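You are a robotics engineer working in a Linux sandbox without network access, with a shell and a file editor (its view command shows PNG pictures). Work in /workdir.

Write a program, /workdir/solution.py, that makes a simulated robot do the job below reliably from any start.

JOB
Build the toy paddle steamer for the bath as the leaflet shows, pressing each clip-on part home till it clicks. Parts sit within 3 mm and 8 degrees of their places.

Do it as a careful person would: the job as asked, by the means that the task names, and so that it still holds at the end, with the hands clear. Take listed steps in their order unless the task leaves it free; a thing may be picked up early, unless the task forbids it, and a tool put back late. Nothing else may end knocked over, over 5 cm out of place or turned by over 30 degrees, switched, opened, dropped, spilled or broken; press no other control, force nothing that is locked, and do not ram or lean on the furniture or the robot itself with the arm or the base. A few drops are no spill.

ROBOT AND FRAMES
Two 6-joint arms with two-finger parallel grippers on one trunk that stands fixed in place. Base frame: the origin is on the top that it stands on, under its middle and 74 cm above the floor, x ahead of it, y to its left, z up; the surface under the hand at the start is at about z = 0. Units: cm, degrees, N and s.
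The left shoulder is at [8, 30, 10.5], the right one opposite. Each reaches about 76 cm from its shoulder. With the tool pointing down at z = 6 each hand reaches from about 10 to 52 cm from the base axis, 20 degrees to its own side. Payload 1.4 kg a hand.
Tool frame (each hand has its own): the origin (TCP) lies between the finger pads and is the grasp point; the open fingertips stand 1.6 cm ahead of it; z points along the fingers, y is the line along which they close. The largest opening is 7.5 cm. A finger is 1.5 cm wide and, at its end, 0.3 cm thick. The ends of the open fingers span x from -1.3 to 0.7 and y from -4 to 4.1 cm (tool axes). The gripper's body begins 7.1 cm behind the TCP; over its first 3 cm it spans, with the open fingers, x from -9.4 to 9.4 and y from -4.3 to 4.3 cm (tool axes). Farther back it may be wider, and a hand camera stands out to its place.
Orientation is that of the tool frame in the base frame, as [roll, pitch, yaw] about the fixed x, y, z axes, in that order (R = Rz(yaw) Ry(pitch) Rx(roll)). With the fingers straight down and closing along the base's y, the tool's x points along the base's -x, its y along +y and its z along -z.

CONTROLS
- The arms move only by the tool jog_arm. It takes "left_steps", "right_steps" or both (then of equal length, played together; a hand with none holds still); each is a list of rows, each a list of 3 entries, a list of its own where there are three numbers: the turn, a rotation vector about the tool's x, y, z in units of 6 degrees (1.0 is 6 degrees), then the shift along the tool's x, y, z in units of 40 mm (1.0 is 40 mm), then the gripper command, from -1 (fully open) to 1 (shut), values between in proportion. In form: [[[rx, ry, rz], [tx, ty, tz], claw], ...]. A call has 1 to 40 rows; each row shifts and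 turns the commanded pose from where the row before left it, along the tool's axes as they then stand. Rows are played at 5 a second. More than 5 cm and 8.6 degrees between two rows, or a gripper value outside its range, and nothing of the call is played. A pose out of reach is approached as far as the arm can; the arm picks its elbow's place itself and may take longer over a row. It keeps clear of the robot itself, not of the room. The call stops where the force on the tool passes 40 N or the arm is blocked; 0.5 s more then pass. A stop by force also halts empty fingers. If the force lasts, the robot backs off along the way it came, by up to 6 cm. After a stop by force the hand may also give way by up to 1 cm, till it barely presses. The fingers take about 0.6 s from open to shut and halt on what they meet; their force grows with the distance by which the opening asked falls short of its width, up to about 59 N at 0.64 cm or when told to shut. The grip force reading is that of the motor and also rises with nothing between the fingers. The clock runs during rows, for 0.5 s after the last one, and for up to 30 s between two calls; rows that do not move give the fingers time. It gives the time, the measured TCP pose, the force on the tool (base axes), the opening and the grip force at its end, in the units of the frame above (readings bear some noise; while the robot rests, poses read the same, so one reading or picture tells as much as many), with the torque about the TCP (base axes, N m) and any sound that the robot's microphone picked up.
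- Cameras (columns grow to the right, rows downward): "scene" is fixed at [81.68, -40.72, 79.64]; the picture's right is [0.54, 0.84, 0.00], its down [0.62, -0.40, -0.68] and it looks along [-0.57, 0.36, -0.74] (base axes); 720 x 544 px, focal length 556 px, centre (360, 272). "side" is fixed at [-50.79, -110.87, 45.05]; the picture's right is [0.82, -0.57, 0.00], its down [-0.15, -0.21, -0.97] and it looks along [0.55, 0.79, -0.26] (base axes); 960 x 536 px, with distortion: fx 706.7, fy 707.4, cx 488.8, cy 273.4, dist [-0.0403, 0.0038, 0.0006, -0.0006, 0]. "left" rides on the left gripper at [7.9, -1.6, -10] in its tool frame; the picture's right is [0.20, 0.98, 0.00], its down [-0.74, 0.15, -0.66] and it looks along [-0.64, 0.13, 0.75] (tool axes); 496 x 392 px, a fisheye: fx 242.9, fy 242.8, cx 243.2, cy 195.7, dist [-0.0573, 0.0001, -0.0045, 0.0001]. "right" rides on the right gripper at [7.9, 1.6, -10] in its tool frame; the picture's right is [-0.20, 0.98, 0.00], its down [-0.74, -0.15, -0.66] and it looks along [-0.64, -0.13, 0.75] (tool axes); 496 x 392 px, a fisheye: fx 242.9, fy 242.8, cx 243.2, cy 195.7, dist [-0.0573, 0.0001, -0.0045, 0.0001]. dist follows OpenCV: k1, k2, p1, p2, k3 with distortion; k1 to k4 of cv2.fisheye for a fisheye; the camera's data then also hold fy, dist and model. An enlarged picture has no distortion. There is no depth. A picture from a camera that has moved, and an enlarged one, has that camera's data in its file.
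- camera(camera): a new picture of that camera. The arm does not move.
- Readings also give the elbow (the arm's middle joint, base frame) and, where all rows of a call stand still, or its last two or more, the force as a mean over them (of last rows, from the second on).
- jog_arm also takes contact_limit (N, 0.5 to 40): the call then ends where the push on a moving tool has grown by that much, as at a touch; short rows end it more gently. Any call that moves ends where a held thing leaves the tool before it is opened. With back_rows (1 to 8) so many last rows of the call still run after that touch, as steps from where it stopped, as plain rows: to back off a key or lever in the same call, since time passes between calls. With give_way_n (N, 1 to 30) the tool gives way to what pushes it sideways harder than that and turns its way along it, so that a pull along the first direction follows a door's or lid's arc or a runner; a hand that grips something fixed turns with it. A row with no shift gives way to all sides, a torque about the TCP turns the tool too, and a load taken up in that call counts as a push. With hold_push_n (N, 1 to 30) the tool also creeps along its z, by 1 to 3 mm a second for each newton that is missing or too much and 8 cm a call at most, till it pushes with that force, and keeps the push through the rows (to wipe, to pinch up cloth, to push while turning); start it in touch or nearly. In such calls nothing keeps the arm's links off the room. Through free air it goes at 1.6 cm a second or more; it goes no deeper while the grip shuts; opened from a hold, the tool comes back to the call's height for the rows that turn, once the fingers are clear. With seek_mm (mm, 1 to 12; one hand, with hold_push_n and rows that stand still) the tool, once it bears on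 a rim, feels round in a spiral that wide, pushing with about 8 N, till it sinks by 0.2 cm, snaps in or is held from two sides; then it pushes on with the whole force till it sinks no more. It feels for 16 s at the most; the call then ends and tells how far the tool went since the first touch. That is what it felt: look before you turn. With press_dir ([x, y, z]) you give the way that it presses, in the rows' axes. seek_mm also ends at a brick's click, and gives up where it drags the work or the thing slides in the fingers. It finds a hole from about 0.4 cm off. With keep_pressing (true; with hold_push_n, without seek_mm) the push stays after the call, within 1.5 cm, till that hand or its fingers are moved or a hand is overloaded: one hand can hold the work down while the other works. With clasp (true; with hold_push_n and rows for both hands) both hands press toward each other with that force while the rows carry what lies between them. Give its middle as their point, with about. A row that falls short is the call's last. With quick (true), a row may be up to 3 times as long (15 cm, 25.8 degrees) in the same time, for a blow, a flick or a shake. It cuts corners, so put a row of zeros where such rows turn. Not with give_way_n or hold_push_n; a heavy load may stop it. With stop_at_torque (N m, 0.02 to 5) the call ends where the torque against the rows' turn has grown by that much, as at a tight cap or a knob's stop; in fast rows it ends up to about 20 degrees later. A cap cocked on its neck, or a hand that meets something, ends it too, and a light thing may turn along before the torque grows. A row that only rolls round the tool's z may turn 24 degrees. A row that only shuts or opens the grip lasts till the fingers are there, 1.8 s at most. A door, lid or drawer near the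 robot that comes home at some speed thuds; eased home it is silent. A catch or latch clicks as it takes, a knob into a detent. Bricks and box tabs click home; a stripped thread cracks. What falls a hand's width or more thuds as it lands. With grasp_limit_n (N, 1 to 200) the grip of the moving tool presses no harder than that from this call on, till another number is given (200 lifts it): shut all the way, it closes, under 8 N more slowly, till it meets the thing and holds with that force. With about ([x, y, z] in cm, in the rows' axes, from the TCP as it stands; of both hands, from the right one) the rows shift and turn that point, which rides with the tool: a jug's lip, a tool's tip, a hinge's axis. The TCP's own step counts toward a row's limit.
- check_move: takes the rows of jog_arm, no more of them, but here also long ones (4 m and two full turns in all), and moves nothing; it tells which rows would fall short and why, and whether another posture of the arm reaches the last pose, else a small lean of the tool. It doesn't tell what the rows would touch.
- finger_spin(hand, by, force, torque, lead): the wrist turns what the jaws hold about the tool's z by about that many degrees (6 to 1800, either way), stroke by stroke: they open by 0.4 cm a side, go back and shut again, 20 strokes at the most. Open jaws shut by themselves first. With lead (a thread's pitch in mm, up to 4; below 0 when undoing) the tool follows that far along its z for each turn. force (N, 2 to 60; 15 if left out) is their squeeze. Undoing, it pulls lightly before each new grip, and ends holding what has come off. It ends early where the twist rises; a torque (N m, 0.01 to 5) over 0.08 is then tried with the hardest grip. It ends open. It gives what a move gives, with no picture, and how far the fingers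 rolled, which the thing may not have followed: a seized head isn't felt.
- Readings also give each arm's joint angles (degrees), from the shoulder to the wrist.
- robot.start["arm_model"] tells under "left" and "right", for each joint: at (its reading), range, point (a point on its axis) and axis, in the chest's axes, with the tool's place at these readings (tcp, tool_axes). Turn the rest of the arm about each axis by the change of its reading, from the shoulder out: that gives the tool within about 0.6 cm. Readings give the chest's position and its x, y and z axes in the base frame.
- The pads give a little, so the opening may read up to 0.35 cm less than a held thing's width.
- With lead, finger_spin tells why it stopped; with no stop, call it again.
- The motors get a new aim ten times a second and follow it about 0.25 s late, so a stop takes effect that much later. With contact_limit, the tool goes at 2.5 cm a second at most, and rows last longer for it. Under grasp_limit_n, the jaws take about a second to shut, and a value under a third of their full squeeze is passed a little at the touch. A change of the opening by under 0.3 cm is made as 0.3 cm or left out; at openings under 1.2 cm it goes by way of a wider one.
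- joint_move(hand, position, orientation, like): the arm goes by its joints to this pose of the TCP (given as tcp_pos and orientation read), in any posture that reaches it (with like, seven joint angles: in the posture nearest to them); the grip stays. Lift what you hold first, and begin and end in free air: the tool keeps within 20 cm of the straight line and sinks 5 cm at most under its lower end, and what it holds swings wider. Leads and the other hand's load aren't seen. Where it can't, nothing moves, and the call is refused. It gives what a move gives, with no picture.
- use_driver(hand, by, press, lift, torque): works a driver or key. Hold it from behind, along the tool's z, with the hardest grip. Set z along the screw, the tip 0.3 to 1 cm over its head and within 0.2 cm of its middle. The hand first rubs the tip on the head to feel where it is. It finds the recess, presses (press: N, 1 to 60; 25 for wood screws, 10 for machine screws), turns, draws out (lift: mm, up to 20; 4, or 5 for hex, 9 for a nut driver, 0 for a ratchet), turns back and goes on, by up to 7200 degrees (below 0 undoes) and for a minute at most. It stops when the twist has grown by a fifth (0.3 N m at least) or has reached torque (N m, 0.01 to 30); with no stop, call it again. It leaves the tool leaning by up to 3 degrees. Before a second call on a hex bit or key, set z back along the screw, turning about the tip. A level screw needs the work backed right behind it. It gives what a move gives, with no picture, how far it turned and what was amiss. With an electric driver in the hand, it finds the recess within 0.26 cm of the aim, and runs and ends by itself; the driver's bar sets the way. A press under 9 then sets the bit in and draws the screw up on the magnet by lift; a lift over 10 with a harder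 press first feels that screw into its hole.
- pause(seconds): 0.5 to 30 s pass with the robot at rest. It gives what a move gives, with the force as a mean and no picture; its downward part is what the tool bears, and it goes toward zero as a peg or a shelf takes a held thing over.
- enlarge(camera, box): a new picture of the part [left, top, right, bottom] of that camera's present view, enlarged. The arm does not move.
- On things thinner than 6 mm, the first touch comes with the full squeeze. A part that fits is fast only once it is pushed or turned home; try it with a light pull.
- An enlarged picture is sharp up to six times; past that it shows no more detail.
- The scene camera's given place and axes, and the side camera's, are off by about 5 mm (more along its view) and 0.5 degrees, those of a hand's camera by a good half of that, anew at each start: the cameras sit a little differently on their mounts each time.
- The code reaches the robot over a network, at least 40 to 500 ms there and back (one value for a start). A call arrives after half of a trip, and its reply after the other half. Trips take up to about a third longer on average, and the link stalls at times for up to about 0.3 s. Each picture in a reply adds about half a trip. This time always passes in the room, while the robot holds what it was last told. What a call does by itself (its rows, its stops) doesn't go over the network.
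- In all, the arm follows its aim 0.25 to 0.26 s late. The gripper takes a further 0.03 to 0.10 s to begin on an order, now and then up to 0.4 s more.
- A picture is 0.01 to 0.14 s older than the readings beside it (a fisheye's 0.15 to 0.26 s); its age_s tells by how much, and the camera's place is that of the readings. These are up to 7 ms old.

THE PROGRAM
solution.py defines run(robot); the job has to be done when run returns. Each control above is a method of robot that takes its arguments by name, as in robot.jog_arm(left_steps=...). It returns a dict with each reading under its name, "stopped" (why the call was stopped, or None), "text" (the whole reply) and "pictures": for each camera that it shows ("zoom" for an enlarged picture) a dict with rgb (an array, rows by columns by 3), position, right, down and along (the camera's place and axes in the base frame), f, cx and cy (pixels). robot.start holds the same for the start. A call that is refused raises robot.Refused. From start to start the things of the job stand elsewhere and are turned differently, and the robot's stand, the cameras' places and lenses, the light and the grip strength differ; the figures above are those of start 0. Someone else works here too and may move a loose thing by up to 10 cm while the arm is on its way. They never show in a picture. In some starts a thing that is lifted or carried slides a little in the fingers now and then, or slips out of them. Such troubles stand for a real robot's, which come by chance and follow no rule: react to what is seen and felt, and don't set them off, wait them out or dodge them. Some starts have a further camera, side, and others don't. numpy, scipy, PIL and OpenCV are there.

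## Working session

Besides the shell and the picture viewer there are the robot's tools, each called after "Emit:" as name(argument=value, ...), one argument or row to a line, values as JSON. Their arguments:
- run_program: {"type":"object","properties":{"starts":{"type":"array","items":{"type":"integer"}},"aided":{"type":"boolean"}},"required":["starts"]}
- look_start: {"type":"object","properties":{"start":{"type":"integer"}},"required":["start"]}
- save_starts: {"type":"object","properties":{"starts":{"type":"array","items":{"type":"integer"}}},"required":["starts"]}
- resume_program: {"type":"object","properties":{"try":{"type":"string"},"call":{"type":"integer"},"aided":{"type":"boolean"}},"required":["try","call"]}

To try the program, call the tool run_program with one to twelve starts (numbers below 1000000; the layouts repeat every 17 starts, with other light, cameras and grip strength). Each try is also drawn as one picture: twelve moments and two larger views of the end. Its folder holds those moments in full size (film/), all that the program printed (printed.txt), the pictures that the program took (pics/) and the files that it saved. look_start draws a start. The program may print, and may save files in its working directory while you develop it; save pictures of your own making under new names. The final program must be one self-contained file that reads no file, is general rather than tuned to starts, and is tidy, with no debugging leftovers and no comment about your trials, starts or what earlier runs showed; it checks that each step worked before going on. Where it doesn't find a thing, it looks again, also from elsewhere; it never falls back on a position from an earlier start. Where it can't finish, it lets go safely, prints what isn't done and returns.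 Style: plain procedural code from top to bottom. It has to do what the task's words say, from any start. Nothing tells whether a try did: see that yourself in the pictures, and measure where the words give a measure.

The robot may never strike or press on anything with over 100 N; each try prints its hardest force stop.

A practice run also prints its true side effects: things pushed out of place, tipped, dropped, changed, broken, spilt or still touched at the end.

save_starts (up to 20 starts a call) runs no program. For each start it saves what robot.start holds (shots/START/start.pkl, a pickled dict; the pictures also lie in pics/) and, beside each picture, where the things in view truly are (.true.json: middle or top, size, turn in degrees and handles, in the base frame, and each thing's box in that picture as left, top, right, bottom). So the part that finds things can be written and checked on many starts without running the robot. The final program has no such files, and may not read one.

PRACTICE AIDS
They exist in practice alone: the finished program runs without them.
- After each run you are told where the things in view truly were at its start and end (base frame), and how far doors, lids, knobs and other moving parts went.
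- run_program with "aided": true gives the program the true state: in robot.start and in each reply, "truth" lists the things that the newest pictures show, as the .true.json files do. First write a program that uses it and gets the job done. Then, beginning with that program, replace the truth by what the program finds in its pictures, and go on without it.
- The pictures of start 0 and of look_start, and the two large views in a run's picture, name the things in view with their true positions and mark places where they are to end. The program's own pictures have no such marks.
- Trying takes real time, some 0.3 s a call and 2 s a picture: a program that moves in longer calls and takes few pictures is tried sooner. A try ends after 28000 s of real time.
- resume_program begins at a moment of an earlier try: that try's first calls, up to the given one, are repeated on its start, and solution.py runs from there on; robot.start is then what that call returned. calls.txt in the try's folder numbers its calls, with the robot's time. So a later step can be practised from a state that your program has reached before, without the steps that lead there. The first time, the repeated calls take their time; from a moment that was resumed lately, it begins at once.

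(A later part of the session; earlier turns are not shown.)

```bash
cd /workdir; ls; wc -l p/*.py; ls runs | tail -20
```

```text
build.py
cmp.py
dev.py
lint.py
p
pics
pics.py
rep.py
runs
shapefit.py
shots
solution.py
src
start0
t1.py
t10.py
t11.py
t12.py
t13.py
t2.py
t3.py
t4.py
t5.py
t6.py
t7.py
t8.py
t9.py
v
x
   94 p/00_head.py
  108 p/10_mesh.py
  157 p/20_shapes.py
   29 p/25_parts.py
  202 p/30_fit.py
  200 p/35_search.py
  143 p/40_arm.py
  161 p/45_room.py
  147 p/50_look.py
  182 p/55_survey.py
  169 p/60_grasp.py
  217 p/65_hold.py
   33 p/85_dev.py
   30 p/90_run.py
 1872 total
007_start7
008_start1
008_start4
008_start7
009_start1
009_start4
009_start8
010_start1
010_start4
011_start4
012_start1
012_start4
013_start4
014_start4
014_start9
015_start0
015_start4
015_start9
016_start4
016_start9
```

```bash
cd /workdir; cat p/00_head.py p/25_parts.py p/40_arm.py
```

```text
"""Builds the toy paddle steamer with two arms, guided by models of its parts that are fitted to camera pictures.

Lengths are in cm and angles in degrees. A pose is a 4x4 matrix. The boat's frame has x toward the bow and z up.
"""
import os
from functools import cache

for _name in ("OPENBLAS_NUM_THREADS", "OMP_NUM_THREADS"):
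    os.environ.setdefault(_name, "1")

import cv2
import numpy as np
from scipy.spatial import ConvexHull, cKDTree
from scipy.spatial.transform import Rotation

cv2.setNumThreads(1)


# ---------------------------------------------------------------- poses

def rx(a):
    c, s = np.cos(np.radians(a)), np.sin(np.radians(a))
    return np.array([[1, 0, 0], [0, c, -s], [0, s, c]])


def ry(a):
    c, s = np.cos(np.radians(a)), np.sin(np.radians(a))
    return np.array([[c, 0, s], [0, 1, 0], [-s, 0, c]])


def rz(a):
    c, s = np.cos(np.radians(a)), np.sin(np.radians(a))
    return np.array([[c, -s, 0], [s, c, 0], [0, 0, 1]])


def pose(R=None, p=(0, 0, 0)):
    T = np.eye(4)
    if R is not None:
        T[:3, :3] = R
    T[:3, 3] = p
    return T


def shift(x, y, z):
    return pose(None, (x, y, z))


def inv(T):
    return pose(T[:3, :3].T, -T[:3, :3].T @ T[:3, 3])


def apply(T, points):
    return np.asarray(points, float) @ T[:3, :3].T + T[:3, 3]


def rot(vector):
    return Rotation.from_rotvec(vector).as_matrix()


def rotvec(R):
    return Rotation.from_matrix(R).as_rotvec()


def angle(R):
    return np.degrees(np.arccos(np.clip((np.trace(R[:3, :3]) - 1) / 2, -1, 1)))


def norm(v):
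    return np.linalg.norm(v, axis=-1)


def unit(v):
    return np.asarray(v, float) / np.maximum(norm(v), 1e-12)[..., None]


def turn_between(a, b):
    """The smallest rotation that takes direction a to direction b."""
    axis = np.cross(a, b)
    if norm(axis) < 1e-9:
        return np.eye(3) if np.dot(a, b) > 0 else rot(np.pi * unit(np.cross(a, [0.6, 0.7, 0.4])))
    return rot(unit(axis) * np.arctan2(norm(axis), np.dot(a, b)))


def nudge(T, d, pivot):
    """T turned by the rotation vector d[:3] about the point pivot, and shifted by d[3:]."""
    R = rot(d[:3])
    return pose(R, pivot - R @ pivot + d[3:]) @ T


def difference(T, T0, local):
    """The turn and the shift of the body's point local that lead from T0 to T."""
    return np.r_[rotvec(T[:3, :3] @ T0[:3, :3].T), apply(T, local) - apply(T0, local)]


SHAPES = {name: mesh(solids) for name, solids in dict(
    hull=hull_shape(), deck=deck_shape(), motor=motor_shape(), ballast=ballast_shape(), shaft=shaft_shape(),
    mast=mast_shape(), lantern=lantern_shape(), barrel=barrel_shape(), knob=knob_shape(), cabin=cabin_shape(),
    guard=guard_shape(), wheelhouse=wheelhouse_shape(), funnel=funnel_shape(), ring=ring_shape(), roof=roof_shape(),
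    basket=basket_shape(), flag=flag_shape(), board=board_shape()).items()}
FINGERS = {1: mesh(finger_shape()), -1: mesh(mirrored(*finger_shape())[3:])}
PALM = mesh([box(-9.6, 2.0, -4.4, 4.4, -9, -5.9, "hand")])
ROUND = ("mast", "lantern", "barrel", "funnel", "ring", "roof", "basket")
HERE = np.eye(4)
UP = np.array([0, 0, 1.0])
BOARD_TOP = 0.9

# The leaflet's steps in their order: the part, what takes it, its seat in the boat's frame,
# and how far above the seat it comes free.
LEAFLET = [dict(zip(("kind", "onto", "seat", "entry"), step)) for step in (
    ("motor", "hull", (-6.9, 0, 0.4), 0.72), ("ballast", "hull", (3.5, 0, 0.4), 0.72),
    ("shaft", "hull", (-0.5, 0, 3.05), 1.1),
    ("deck", "hull", (0, 0, 3.96), 1.84),
    ("mast", "deck", (9.5, 0, 4.36), 1.19), ("lantern", "deck", (-10.9, 0, 4.36), 1.19),
    ("barrel", "deck", (6.98, 0, 4.36), 0.5), ("knob", "deck", (-6.9, 0, 4.6), 1.2),
    ("cabin", "deck", (0.4, 0, 4.36), 1.16),
    ("guard", "deck", (-0.5, 5.5, 4.36), 0.69), ("guard", "deck", (-0.5, -5.5, 4.36), 0.69),
    ("wheelhouse", "cabin", (3.5, 0, 7.34), 0.7),
    ("funnel", "cabin", (0.1, 0, 7.34), 1.02), ("funnel", "cabin", (-2.9, 0, 7.34), 1.02),
    ("ring", "guard", (-0.5, 5.5, 6.44), 0.9), ("ring", "guard", (-0.5, -5.5, 6.44), 0.9),
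    ("roof", "wheelhouse", (3.5, 0, 9.72), 0.61),
    ("basket", "mast", (9.5, 0, 9.86), 3.69), ("flag", "mast", (9.5, 0, 12.35), 1.2))]


# ---------------------------------------------------------------- the arms

# A posture holds the angles of the base, shoulder and elbow and of the wrist's pitch, sway and roll.
SIDE = dict(left=1, right=-1)
LOWEST = np.array([-140, -80, -70, -87, -87, -117])
HIGHEST = np.array([140, 115, 82, 87, 87, 117])
LINKS = np.array([(0, 0, 0), (2, 0, 0), (0, 0, 26.4), (24.5, 0, 6), (7.4, 0, 0), (0, 0, 0)])
AXES = (2, 1, 1, 1, 2, 0)
TOOL = pose(ry(90), (16.63, 0, -4.4))
WIDEST = 7.5

# The errors of an arm's readings: joint offsets, the shoulder's pose, a part that passes as the arm moves on,
# and the pose of the camera's mount about the fingertips. Turns are in radians.
OFFSETS, FOOT, PASSING, MOUNT = (slice(k, k + 6) for k in range(0, 24, 6))
DOUBT = np.r_[[0.04] * 6, [0.01] * 3, 2.5, 2.5, 0.2, [0.0025] * 3, [0.06] * 3, [0.006] * 3, [0.05] * 3]


def chain(q):
    """The frames of the six joints and of the tool, seen from the shoulder, for one posture or many."""
    q, T, frames = np.radians(q), HERE, []
    for j, axis in enumerate(AXES):
        a, b = (axis + 1) % 3, (axis + 2) % 3
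        M = np.zeros(q.shape[:-1] + (4, 4)) + pose(None, LINKS[j])
        M[..., a, a] = M[..., b, b] = np.cos(q[..., j])
        M[..., b, a] = np.sin(q[..., j])
        M[..., a, b] = -M[..., b, a]
        T = T @ M
        frames.append(T)
    return np.stack(frames + [T @ TOOL], -3)


def solve(T):
    """The postures that put the tool at the poses T, seen from the shoulder; not a number where none does."""
    R = T[..., :3, :3] @ TOOL[:3, :3].T
    x, y, z = np.moveaxis(T[..., :3, 3] - R @ TOOL[:3, 3], -1, 0)
    base = np.arctan2(y, x)
    c, s = np.cos(base)[..., None], np.sin(base)[..., None]
    ahead, aside = c * R[..., 0, :] + s * R[..., 1, :], c * R[..., 1, :] - s * R[..., 0, :]
    pitch = np.arctan2(-R[..., 2, 0], ahead[..., 0])
    u, v = np.hypot(x, y) - LINKS[1, 0] - LINKS[4, 0] * np.cos(pitch), z + LINKS[4, 0] * np.sin(pitch)
    upper, lower, far = norm(LINKS[2]), norm(LINKS[3]), np.hypot(u, v)
    with np.errstate(invalid="ignore", divide="ignore"):
        shoulder = np.arctan2(u, v) - np.arccos((upper ** 2 + far ** 2 - lower ** 2) / (2 * upper * far))
    forearm = (np.arctan2(upper * np.cos(shoulder) - v, u - upper * np.sin(shoulder))
               + np.arctan2(LINKS[3, 2], LINKS[3, 0]))
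    return np.degrees(np.stack([base, shoulder, forearm - shoulder, pitch - forearm,
                                np.arcsin(np.clip(aside[..., 0], -1, 1)),
                                np.arctan2(-aside[..., 2], aside[..., 1])], -1))


def leeway(q):
    """How far the postures lie inside the joints' limits."""
    return np.nan_to_num(np.minimum(q - LOWEST, HIGHEST - q).min(-1), nan=-99)


def slip(d):
    return pose(rot(d[:3]), d[3:])


def tool_reading(hand, reply):
    R = Rotation.from_euler("xyz", reply[hand + "_orientation"], degrees=True).as_matrix()
    return pose(R, reply[hand + "_tcp_pos"])


def make_arm(robot, hand):
    lens = robot.start["pictures"][hand]
    arm = dict(robot=robot, hand=hand, shoulder=shift(6, 30 * SIDE[hand], 10.5), errors=np.zeros(24),
               doubt=np.diag(DOUBT ** 2), lens=lens, held=None, located=False, opening=WIDEST,
               camera=inv(tool_reading(hand, robot.start)) @ given_camera(lens))
    read(arm, robot.start)
    arm["aim"] = arm["q"]
    return arm


def read(arm, reply):
    """Takes in the readings of a reply."""
    hand = arm["hand"]
    q = solve(inv(arm["shoulder"]) @ tool_reading(hand, reply))
    keep = np.ones(24)
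    keep[PASSING] = np.exp(-norm(q - arm.get("q", q)) / 40)
    arm["errors"] = arm["errors"] * keep
    arm["doubt"] = arm["doubt"] * np.outer(keep, keep) + np.diag((1 - keep ** 2) * DOUBT ** 2)
    arm.update(q=q, gap=reply[hand + "_finger_gap"], force=np.array(reply[hand + "_wrist_force"]), reply=reply)


def frames_of(arm, q=None, errors=None):
    """Where the joints and the tool truly are, at the present posture or at others."""
    errors = arm["errors"] if errors is None else errors
    frames = arm["shoulder"] @ slip(errors[FOOT]) @ chain((arm["q"] if q is None else q) + np.degrees(errors[OFFSETS]))
    frames[..., 6, :, :] = frames[..., 6, :, :] @ slip(errors[PASSING])
    return frames


def tool(arm, q=None):
    return frames_of(arm, q)[..., 6, :, :]


def mount(arm, errors=None):
    """The camera's pose in the tool's frame."""
    return slip((arm["errors"] if errors is None else errors)[MOUNT]) @ arm["camera"]


def posture(arm, T):
    """The joint readings at which the tool truly is at the poses T."""
    errors = arm["errors"]
    return (solve(inv(arm["shoulder"] @ slip(errors[FOOT])) @ T @ inv(slip(errors[PASSING])))
            - np.degrees(errors[OFFSETS]))


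def jacobian(arm, point, q=None):
    """How a point that rides with the tool moves, in cm for each radian of each joint."""
    frames = frames_of(arm, q)[..., :6, :, :]
    axes = np.stack([frames[..., j, :3, axis] for j, axis in enumerate(AXES)], -2)
    return np.swapaxes(np.cross(axes, point[..., None, :] - frames[..., :3, 3]), -1, -2)


def between(a, b, cm, degrees):
    """Postures from just after a up to b, so close that the tool shifts and turns by no more than this."""
    T = chain(np.linspace(a, b, 9))[:, 6]
    turn = np.degrees(norm(rotvec(np.swapaxes(T[:-1, :3, :3], 1, 2) @ T[1:, :3, :3])))
    count = int(np.ceil(8.2 * max(norm(np.diff(T[:, :3, 3], axis=0)).max() / cm, turn.max() / degrees, 0.01)))
    return np.linspace(a, b, count + 1)[1:]


def jog(arm, postures, opening=None, cm=4.0, degrees=8.0, rest=1, **options):
    """Leads the arm's command through the postures, then holds it for rest rows. Tells whether it got there."""
    arm["opening"] = arm["opening"] if opening is None else float(np.clip(opening, 0, WIDEST))
    path = [arm["aim"]]
    for q in postures:
        path.extend(between(path[-1], q, cm, degrees))
    path += [path[-1]] * rest
    T, claw = chain(np.array(path))[:, 6], 1 - 2 * arm["opening"] / WIDEST
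    steps = [inv(a) @ b for a, b in zip(T, T[1:])]
    rows = [[(np.degrees(rotvec(D[:3, :3])) / 6).tolist(), (D[:3, 3] / 4).tolist(), claw] for D in steps]
    for k in range(0, len(rows), 40):
        read(arm, arm["robot"].jog_arm(**{arm["hand"] + "_steps": rows[k:k + 40]}, **options))
        if arm["reply"]["stopped"]:
            arm["aim"] = arm["q"]
            return False
    arm["aim"] = path[-1]
    return True
```

```bash
cd /workdir; cat p/10_mesh.py p/20_shapes.py
```

```text
# ---------------------------------------------------------------- meshes

COLOURS = ("none", "blue", "green", "steel", "white", "red", "tan", "black", "cream", "brown", "yellow", "teal",
           "orange", "purple", "glass", "wood", "mat", "hand")


def lathe(profile, colours, n=28):
    """A solid of revolution; the profile (radius, height) runs up its outside."""
    a = np.arange(n) * 2 * np.pi / n
    colours = [colours] * len(profile) if isinstance(colours, str) else colours
    V, rings, F, C = [], [], [], []
    for k, (r, z) in enumerate(profile):
        if k and profile[k] == profile[0]:
            rings.append(rings[0])
        elif r == 0:
            rings.append([len(V)] * n)
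            V.append((0, 0, z))
        else:
            rings.append(list(range(len(V), len(V) + n)))
            V.extend(zip(1.004 * r * np.cos(a), 1.004 * r * np.sin(a), [z] * n))
    for low, high, colour in zip(rings, rings[1:], colours):
        for i in range(n):
            for f in ((low[i - 1], low[i], high[i]), (low[i - 1], high[i], high[i - 1])):
                if len(set(f)) == 3:
                    F.append(f)
                    C.append(COLOURS.index(colour))
    return np.array(V, float), np.array(F), np.array(C)


def convex(points, colour):
    V = np.array(points, float)
    hull = ConvexHull(V)
    F = hull.simplices.copy()
    flipped = (np.cross(V[F[:, 1]] - V[F[:, 0]], V[F[:, 2]] - V[F[:, 0]]) * hull.equations[:, :3]).sum(1) < 0
    F[flipped] = F[flipped, ::-1]
    return V, F, np.full(len(F), COLOURS.index(colour))


def prism(outline, z0, z1, colour):
    return convex([(x, y, z) for z in (z0, z1) for x, y in outline], colour)


def slab(outline, y0, y1, colour):
    return convex([(x, y, z) for y in (y0, y1) for x, z in outline], colour)


def box(x0, x1, y0, y1, z0, z1, colour, bevel=0):
    arcs = unit([(u, v, 5 - u - v) for u in range(6) for v in range(6 - u)]) if bevel else np.ones((1, 3))
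    corners = [(x + i * bevel * u, y + j * bevel * v, z + k * bevel * w)
               for x, i in ((x0, 1), (x1, -1)) for y, j in ((y0, 1), (y1, -1)) for z, k in ((z0, 1), (z1, -1))
               for u, v, w in 1 - arcs]
    return convex(corners, colour)


def pin(x, y, r, z0, z1, colour, chamfer=0.08):
    return put(lathe([(0, z0), (r, z0), (r, z1 - chamfer), (r - chamfer, z1), (0, z1)], colour, 20), shift(x, y, 0))


def patch(outline, colour):
    """A flat mark that faces up; its outline runs counter-clockwise."""
    n = len(outline)
    return (np.array([(x, y, 0.003) for x, y in outline]), np.array([(0, i, i + 1) for i in range(1, n - 1)]),
            np.full(n - 2, COLOURS.index(colour)))


def spot(r, colour):
    return patch([(r * np.cos(a), r * np.sin(a)) for a in np.arange(20) * np.pi / 10], colour)


def oblong(w, h, colour):
    return patch([(-w / 2, -h / 2), (w / 2, -h / 2), (w / 2, h / 2), (-w / 2, h / 2)], colour)


def put(solid, T):
    return apply(T, solid[0]), solid[1], solid[2]


def twice(*solids):
    """The solids and their copies turned half round z."""
    return [put(s, pose(rz(a))) for s in solids for a in (0, 180)]


def mirrored(*solids):
    """The solids and their mirror images across y = 0."""
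    return list(solids) + [(V * [1, -1, 1], F[:, ::-1], C) for V, F, C in solids]


def mesh(solids):
    """Joins solids and lists their edges, each with the faces on its two sides."""
    starts = np.cumsum([0] + [len(s[0]) for s in solids])
    V = np.vstack([s[0] for s in solids])
    F = np.vstack([s[1] + k for s, k in zip(solids, starts)])
    C = np.concatenate([s[2] for s in solids])
    cross = np.cross(V[F[:, 1]] - V[F[:, 0]], V[F[:, 2]] - V[F[:, 0]])
    N = unit(cross)
    sides = {}
    for k, (a, b, c) in enumerate(F.tolist()):
        for edge in ((a, b), (b, c), (c, a)):
            sides.setdefault((min(edge), max(edge)), []).append(k)
    E, EF = np.array(list(sides)), np.array([(f[0], f[-1]) for f in sides.values()])
    bend = (N[EF[:, 0]] * N[EF[:, 1]]).sum(1)
    sharp = (bend < 0.94) | (C[EF[:, 0]] != C[EF[:, 1]]) | (EF[:, 0] == EF[:, 1])
    keep = sharp | (bend < 0.9999)
    middle = (V.min(0) + V.max(0)) / 2
    return dict(V=V, F=F, C=C, N=N, area=norm(cross) / 2, E=E[keep], EF=EF[keep], sharp=sharp[keep],
                middle=middle, radius=norm(V - middle).max())


# ---------------------------------------------------------------- the shapes, each with its foot at z = 0

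STERN = [(-12.8, 0), (-12.51, 2.19), (-11.3, 3.71), (-9.53, 4.3)]
BOW = [(13.09, 0), (11.5, 1.89), (9.0, 3.49), (6.11, 4.3)]


def both_sides(outline):
    return outline + [(x, -y) for x, y in outline if y]


def socket(x, a, b):
    ends, sides = box(a, a + 0.22, -b - 0.22, b + 0.22, 0.4, 1.12, "blue"), box(-a, a, b, b + 0.22, 0.4, 1.12, "blue")
    return [put(s, shift(x, 0, 0)) for s in twice(ends, sides)]


def hull_shape():
    top, aft, fore, beam, inner, slot, half = 3.96, STERN[-1][0], BOW[-1][0], 4.31, 3.9, -0.5, 0.36
    solids = [prism(both_sides(end), 0, top, "blue") for end in (STERN, BOW)]
    solids += [box(aft, fore, -inner, inner, 0, 0.4, "blue")]
    solids += mirrored(box(slot - half, slot + half, inner, beam, 0, 2.75, "blue"), *[
        slab([(end, 0), (slot + s * half, 0), (slot + s * half, top - 0.35), (slot + s * 0.55, top), (end, top)],
             inner, beam, "blue") for end, s in ((aft, -1), (fore, 1))])
    solids += [pin(x, 0, 0.29, top, top + 1.59, "blue") for x in (-10.9, 9.5)]
    return solids + socket(-6.9, 1.755, 1.555) + socket(3.5, 1.45, 1.45)


def deck_shape():
    top = 0.4
    solids = [prism(both_sides(STERN + BOW), 0, top, "tan")]
    for x in (-4.4, 3.4):
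        solids += mirrored(box(x - 0.79, x + 0.79, 4.2, 6.59, 0.04, top, "tan"),
                           pin(x, 5.5, 0.245, top, top + 0.69, "tan", 0.06))
    block = [(0.4 + i * (4.18 - u), j * (1.965 - v)) for i in (1, -1) for j in (1, -1)
             for u, v in ((0, 0.3), (0.03, 0.17), (0.1, 0.08), (0.18, 0.03), (0.3, 0))]
    solids += [prism(block, top, 1.56, "tan"),
               put(lathe([(1.17, top), (1.17, 0.9), (1.0, 0.9), (1.0, top)], "tan"), shift(6.98, 0, 0))]
    return solids + [put(spot(r, "none"), shift(x, 0, top)) for x, r in ((-10.9, 0.34), (-6.9, 0.43), (9.5, 0.34))]


def motor_shape():
    return [box(-1.6, 1.6, -1.4, 1.4, 0, 3.2, "green", 0.13), pin(0, 0, 0.25, 3.2, 5.4, "steel", 0.12)]


def ballast_shape():
    return [box(-1.29, 1.29, -1.29, 1.29, 0, 2.385, "steel")]


def shaft_shape():
    """The paddle shaft lies along y, with its axis at z = 0."""
    r, half, axle, inside, outside = 0.85, 3.74, 0.3, 4.8, 6.19
    tube = lathe([(axle, -inside), (axle, -half), (r - 0.08, -half), (r, 0.08 - half), (r, half - 0.08),
                  (r - 0.08, half), (axle, half), (axle, inside)], "white")
    disc = lathe([(0, inside), (0.4, inside), (0.4, 5.29), (1.9, 5.29), (1.9, 5.7), (0.4, 5.7), (0.4, outside),
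                  (0, outside)], "red", 24)
    blades = [put(box(-2.59, 2.59, inside, outside, -0.1, 0.1, "red"), pose(ry(a))) for a in range(0, 180, 30)]
    return [put(tube, pose(rx(-90)))] + mirrored(put(disc, pose(rx(-90))), *blades)


def mast_shape():
    return [lathe([(0, 1.5), (0.3, 1.5), (0.3, 0), (0.745, 0), (0.745, 1.99), (0.595, 2.45), (0.595, 5.5), (0.345, 5.5),
                   (0.345, 9.11), (0.265, 9.19), (0, 9.19)], "white")]


def lantern_shape():
    return [lathe([(0, 1.4), (0.32, 1.4), (0.32, 0), (0.685, 0), (0.685, 2.08), (0.785, 2.08), (0.785, 3.2),
                   (0.89, 3.2), (0.18, 3.9), (0, 3.9)], ["black"] * 4 + ["cream"] * 2 + ["black"] * 3)]


def barrel_shape():
    half = [(0, 0), (0.76, 0), (0.83, 0.31), (0.85, 0.6), (0.85, 0.79)]
    return [lathe(half + [(r, 2.585 - z) for r, z in half[::-1]],
                  ["brown"] * 3 + ["black", "brown", "black"] + ["brown"] * 3)]


def knob_shape():
    neck, top, corner = 1.38, 2.8, 0.42
    blade = [(i * (1.4 - corner + corner * np.cos(a)), z + j * corner * (np.sin(a) - 1))
             for i in (1, -1) for z, j in ((neck, -1), (top, 1)) for a in np.radians(np.arange(0, 91, 18))]
    return [lathe([(0, 1.2), (0.36, 1.2), (0.36, 0), (0.6, 0), (0.6, neck), (0, neck)], "yellow"),
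            slab(blade, -0.275, 0.275, "yellow")]


def cabin_shape():
    a, b, top = 4.65, 2.45, 2.98
    return ([box(-a, a, -b, b, 0, top, "white"), box(2.26, 3.94, -1.23, 1.23, top, top + 0.7, "white"),
             put(oblong(2 * a - 0.8, 2 * b - 0.8, "none"), pose(rx(180)))]
            + [pin(x, 0, 0.6, top, 4.0, "white", 0.1) for x in (-3.3, -0.3)]
            + twice(*[put(spot(0.43, "glass"), pose(rx(90), (1.7 * k, -b - 0.03, 1.99))) for k in range(-2, 3)]))


def guard_shape():
    arch = [(2.78, 0), (3.0, 0.17), (2.26, 1.16), (1.21, 1.81), (0, 2.04)]
    eye = lathe([(0.29, 0), (0.75, 0), (0.75, 0.78), (0.29, 0.78), (0.29, 0)], "yellow")
    return [slab(arch + [(-x, z) for x, z in arch[:-1]], -1.15, 1.15, "yellow"),
            put(oblong(5.3, 1.9, "none"), pose(rx(180))),
            lathe([(0.9, 1.6), (0.9, 2.08), (0, 2.08)], "yellow"), pin(0, 0, 0.44, 2.08, 2.98, "yellow")
            ] + twice(put(eye, shift(3.9, 0, 0)), box(2.5, 3.4, -0.45, 0.45, 0, 0.57, "yellow"))


def wheelhouse_shape():
    a, b, top = 1.29, 1.69, 2.38
    return ([box(-a, a, -b, b, 0, top, "teal"), pin(0, 0, 0.395, top, 2.99, "teal"),
             put(oblong(1.8, 2.6, "none"), pose(rx(180)))]
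            + twice(put(oblong(1.6, 0.81, "glass"), pose(rx(90), (0, -b - 0.01, 1.59))),
                    put(oblong(2.4, 0.81, "glass"), pose(rz(90) @ rx(90), (a + 0.01, 0, 1.59)))))


def funnel_shape():
    return [lathe([(0.7, 0), (1.0, 0), (1.0, 3.6), (1.045, 3.6), (1.045, 4.6), (0.635, 4.6), (0.635, 3.6),
                   (0.635, 0.07), (0.7, 0)], ["red"] * 2 + ["black"] * 4 + ["red"] * 2)]


def ring_shape():
    return [lathe([(0.675, 0), (1.117, 0), (1.297, 0.196), (1.297, 0.589), (1.117, 0.785), (0.675, 0.785),
                   (0.52, 0.63), (0.52, 0.155), (0.675, 0)], "orange")]


def roof_shape():
    return [lathe([(0, 0.7), (0.45, 0.7), (0.45, 0), (1.79, 0), (1.79, 0.79), (1.07, 1.18), (0.45, 1.43), (0, 1.5)],
                  "red", 32)]


def basket_shape():
    return [lathe([(0.41, 0), (1.045, 0), (1.045, 0.49), (1.14, 0.49), (1.14, 1.495), (0.84, 1.495), (0.84, 0.49),
                   (0.41, 0.49), (0.41, 0)], "black")]


def flag_shape():
    r = 0.695
    return [lathe([(0, 1.2), (0.4, 1.2), (0.4, 0.08), (0.46, 0), (r, 0), (r, 1.12), (r, 1.18), (r, 1.9), (0.565, 2.0),
                   (0, 2.0)], ["purple"] * 5 + ["none"] + ["purple"] * 3),
            slab([(-0.6, 0.5), (-0.6, 1.9), (-2.99, 1.18)], -0.04, 0.04, "purple")]


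def board_shape():
    """The board with its cradle, rails and pegs, in the boat's frame."""
    solids = [box(-39.44, 38.45, -20.97, 8.93, -0.9, 0, "wood"), put(oblong(76.42, 28.43, "mat"), shift(-0.5, -6.02, 0))]
    solids += mirrored(*[box(x - 0.78, x + 0.78, 4.39, 5.2, 0, 1.36, "wood") for x in (-8.0, 4.7)])
    solids += [box(x - 0.4, x + 0.4, -1.19, 1.19, 0, 1.36, "wood") for x in (-13.28, 13.58)]
    solids += [box(x - 0.28, x + 0.28, -5.6, 7.55, 0, 0.38, "wood") for x in (-22.8, -19.2)]
    solids += [box(x - 0.4, x + 0.4, -16.35, -11.4, 0, 0.8, "wood") for x in (-8.3, 6.7)]
    pegs = ((-29, -17, 0.4, 0.48), (-35, -17, 0.4, 0.48), (-22, -16, 0.3, 0.48), (-27, -9.5, 0.3, 0.78),
            (-35, -9.5, 0.25, 0.78), (-35, -2, 0.2, 0.78), (25, -3, 0.5, 0.78), (19.5, -3, 0.5, 0.78),
            (33, -10, 0.25, 0.78))
    return solids + [pin(x, y, r, 0, high, "wood") for x, y, r, high in pegs]


# A finger in the tool's frame, with its pad at y = 0: z, then its back and front in x and its inside and outside in y.
FINGER = np.array([(1.33, -0.7, 0.61, 0, 0.24), (-1.6, -3.03, 0.76, 0.05, 0.655), (-5.9, -6.9, 1.0, 0.32, 2.3),
                   (-6.6, -9.4, 1.0, 0.37, 2.3)])


def finger_shape():
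    rings = [[(x, y, z) for x in (back, front) for y in (inner, outer)] for z, back, front, inner, outer in FINGER]
    return [convex(a + b, "hand") for a, b in zip(rings, rings[1:])]
```

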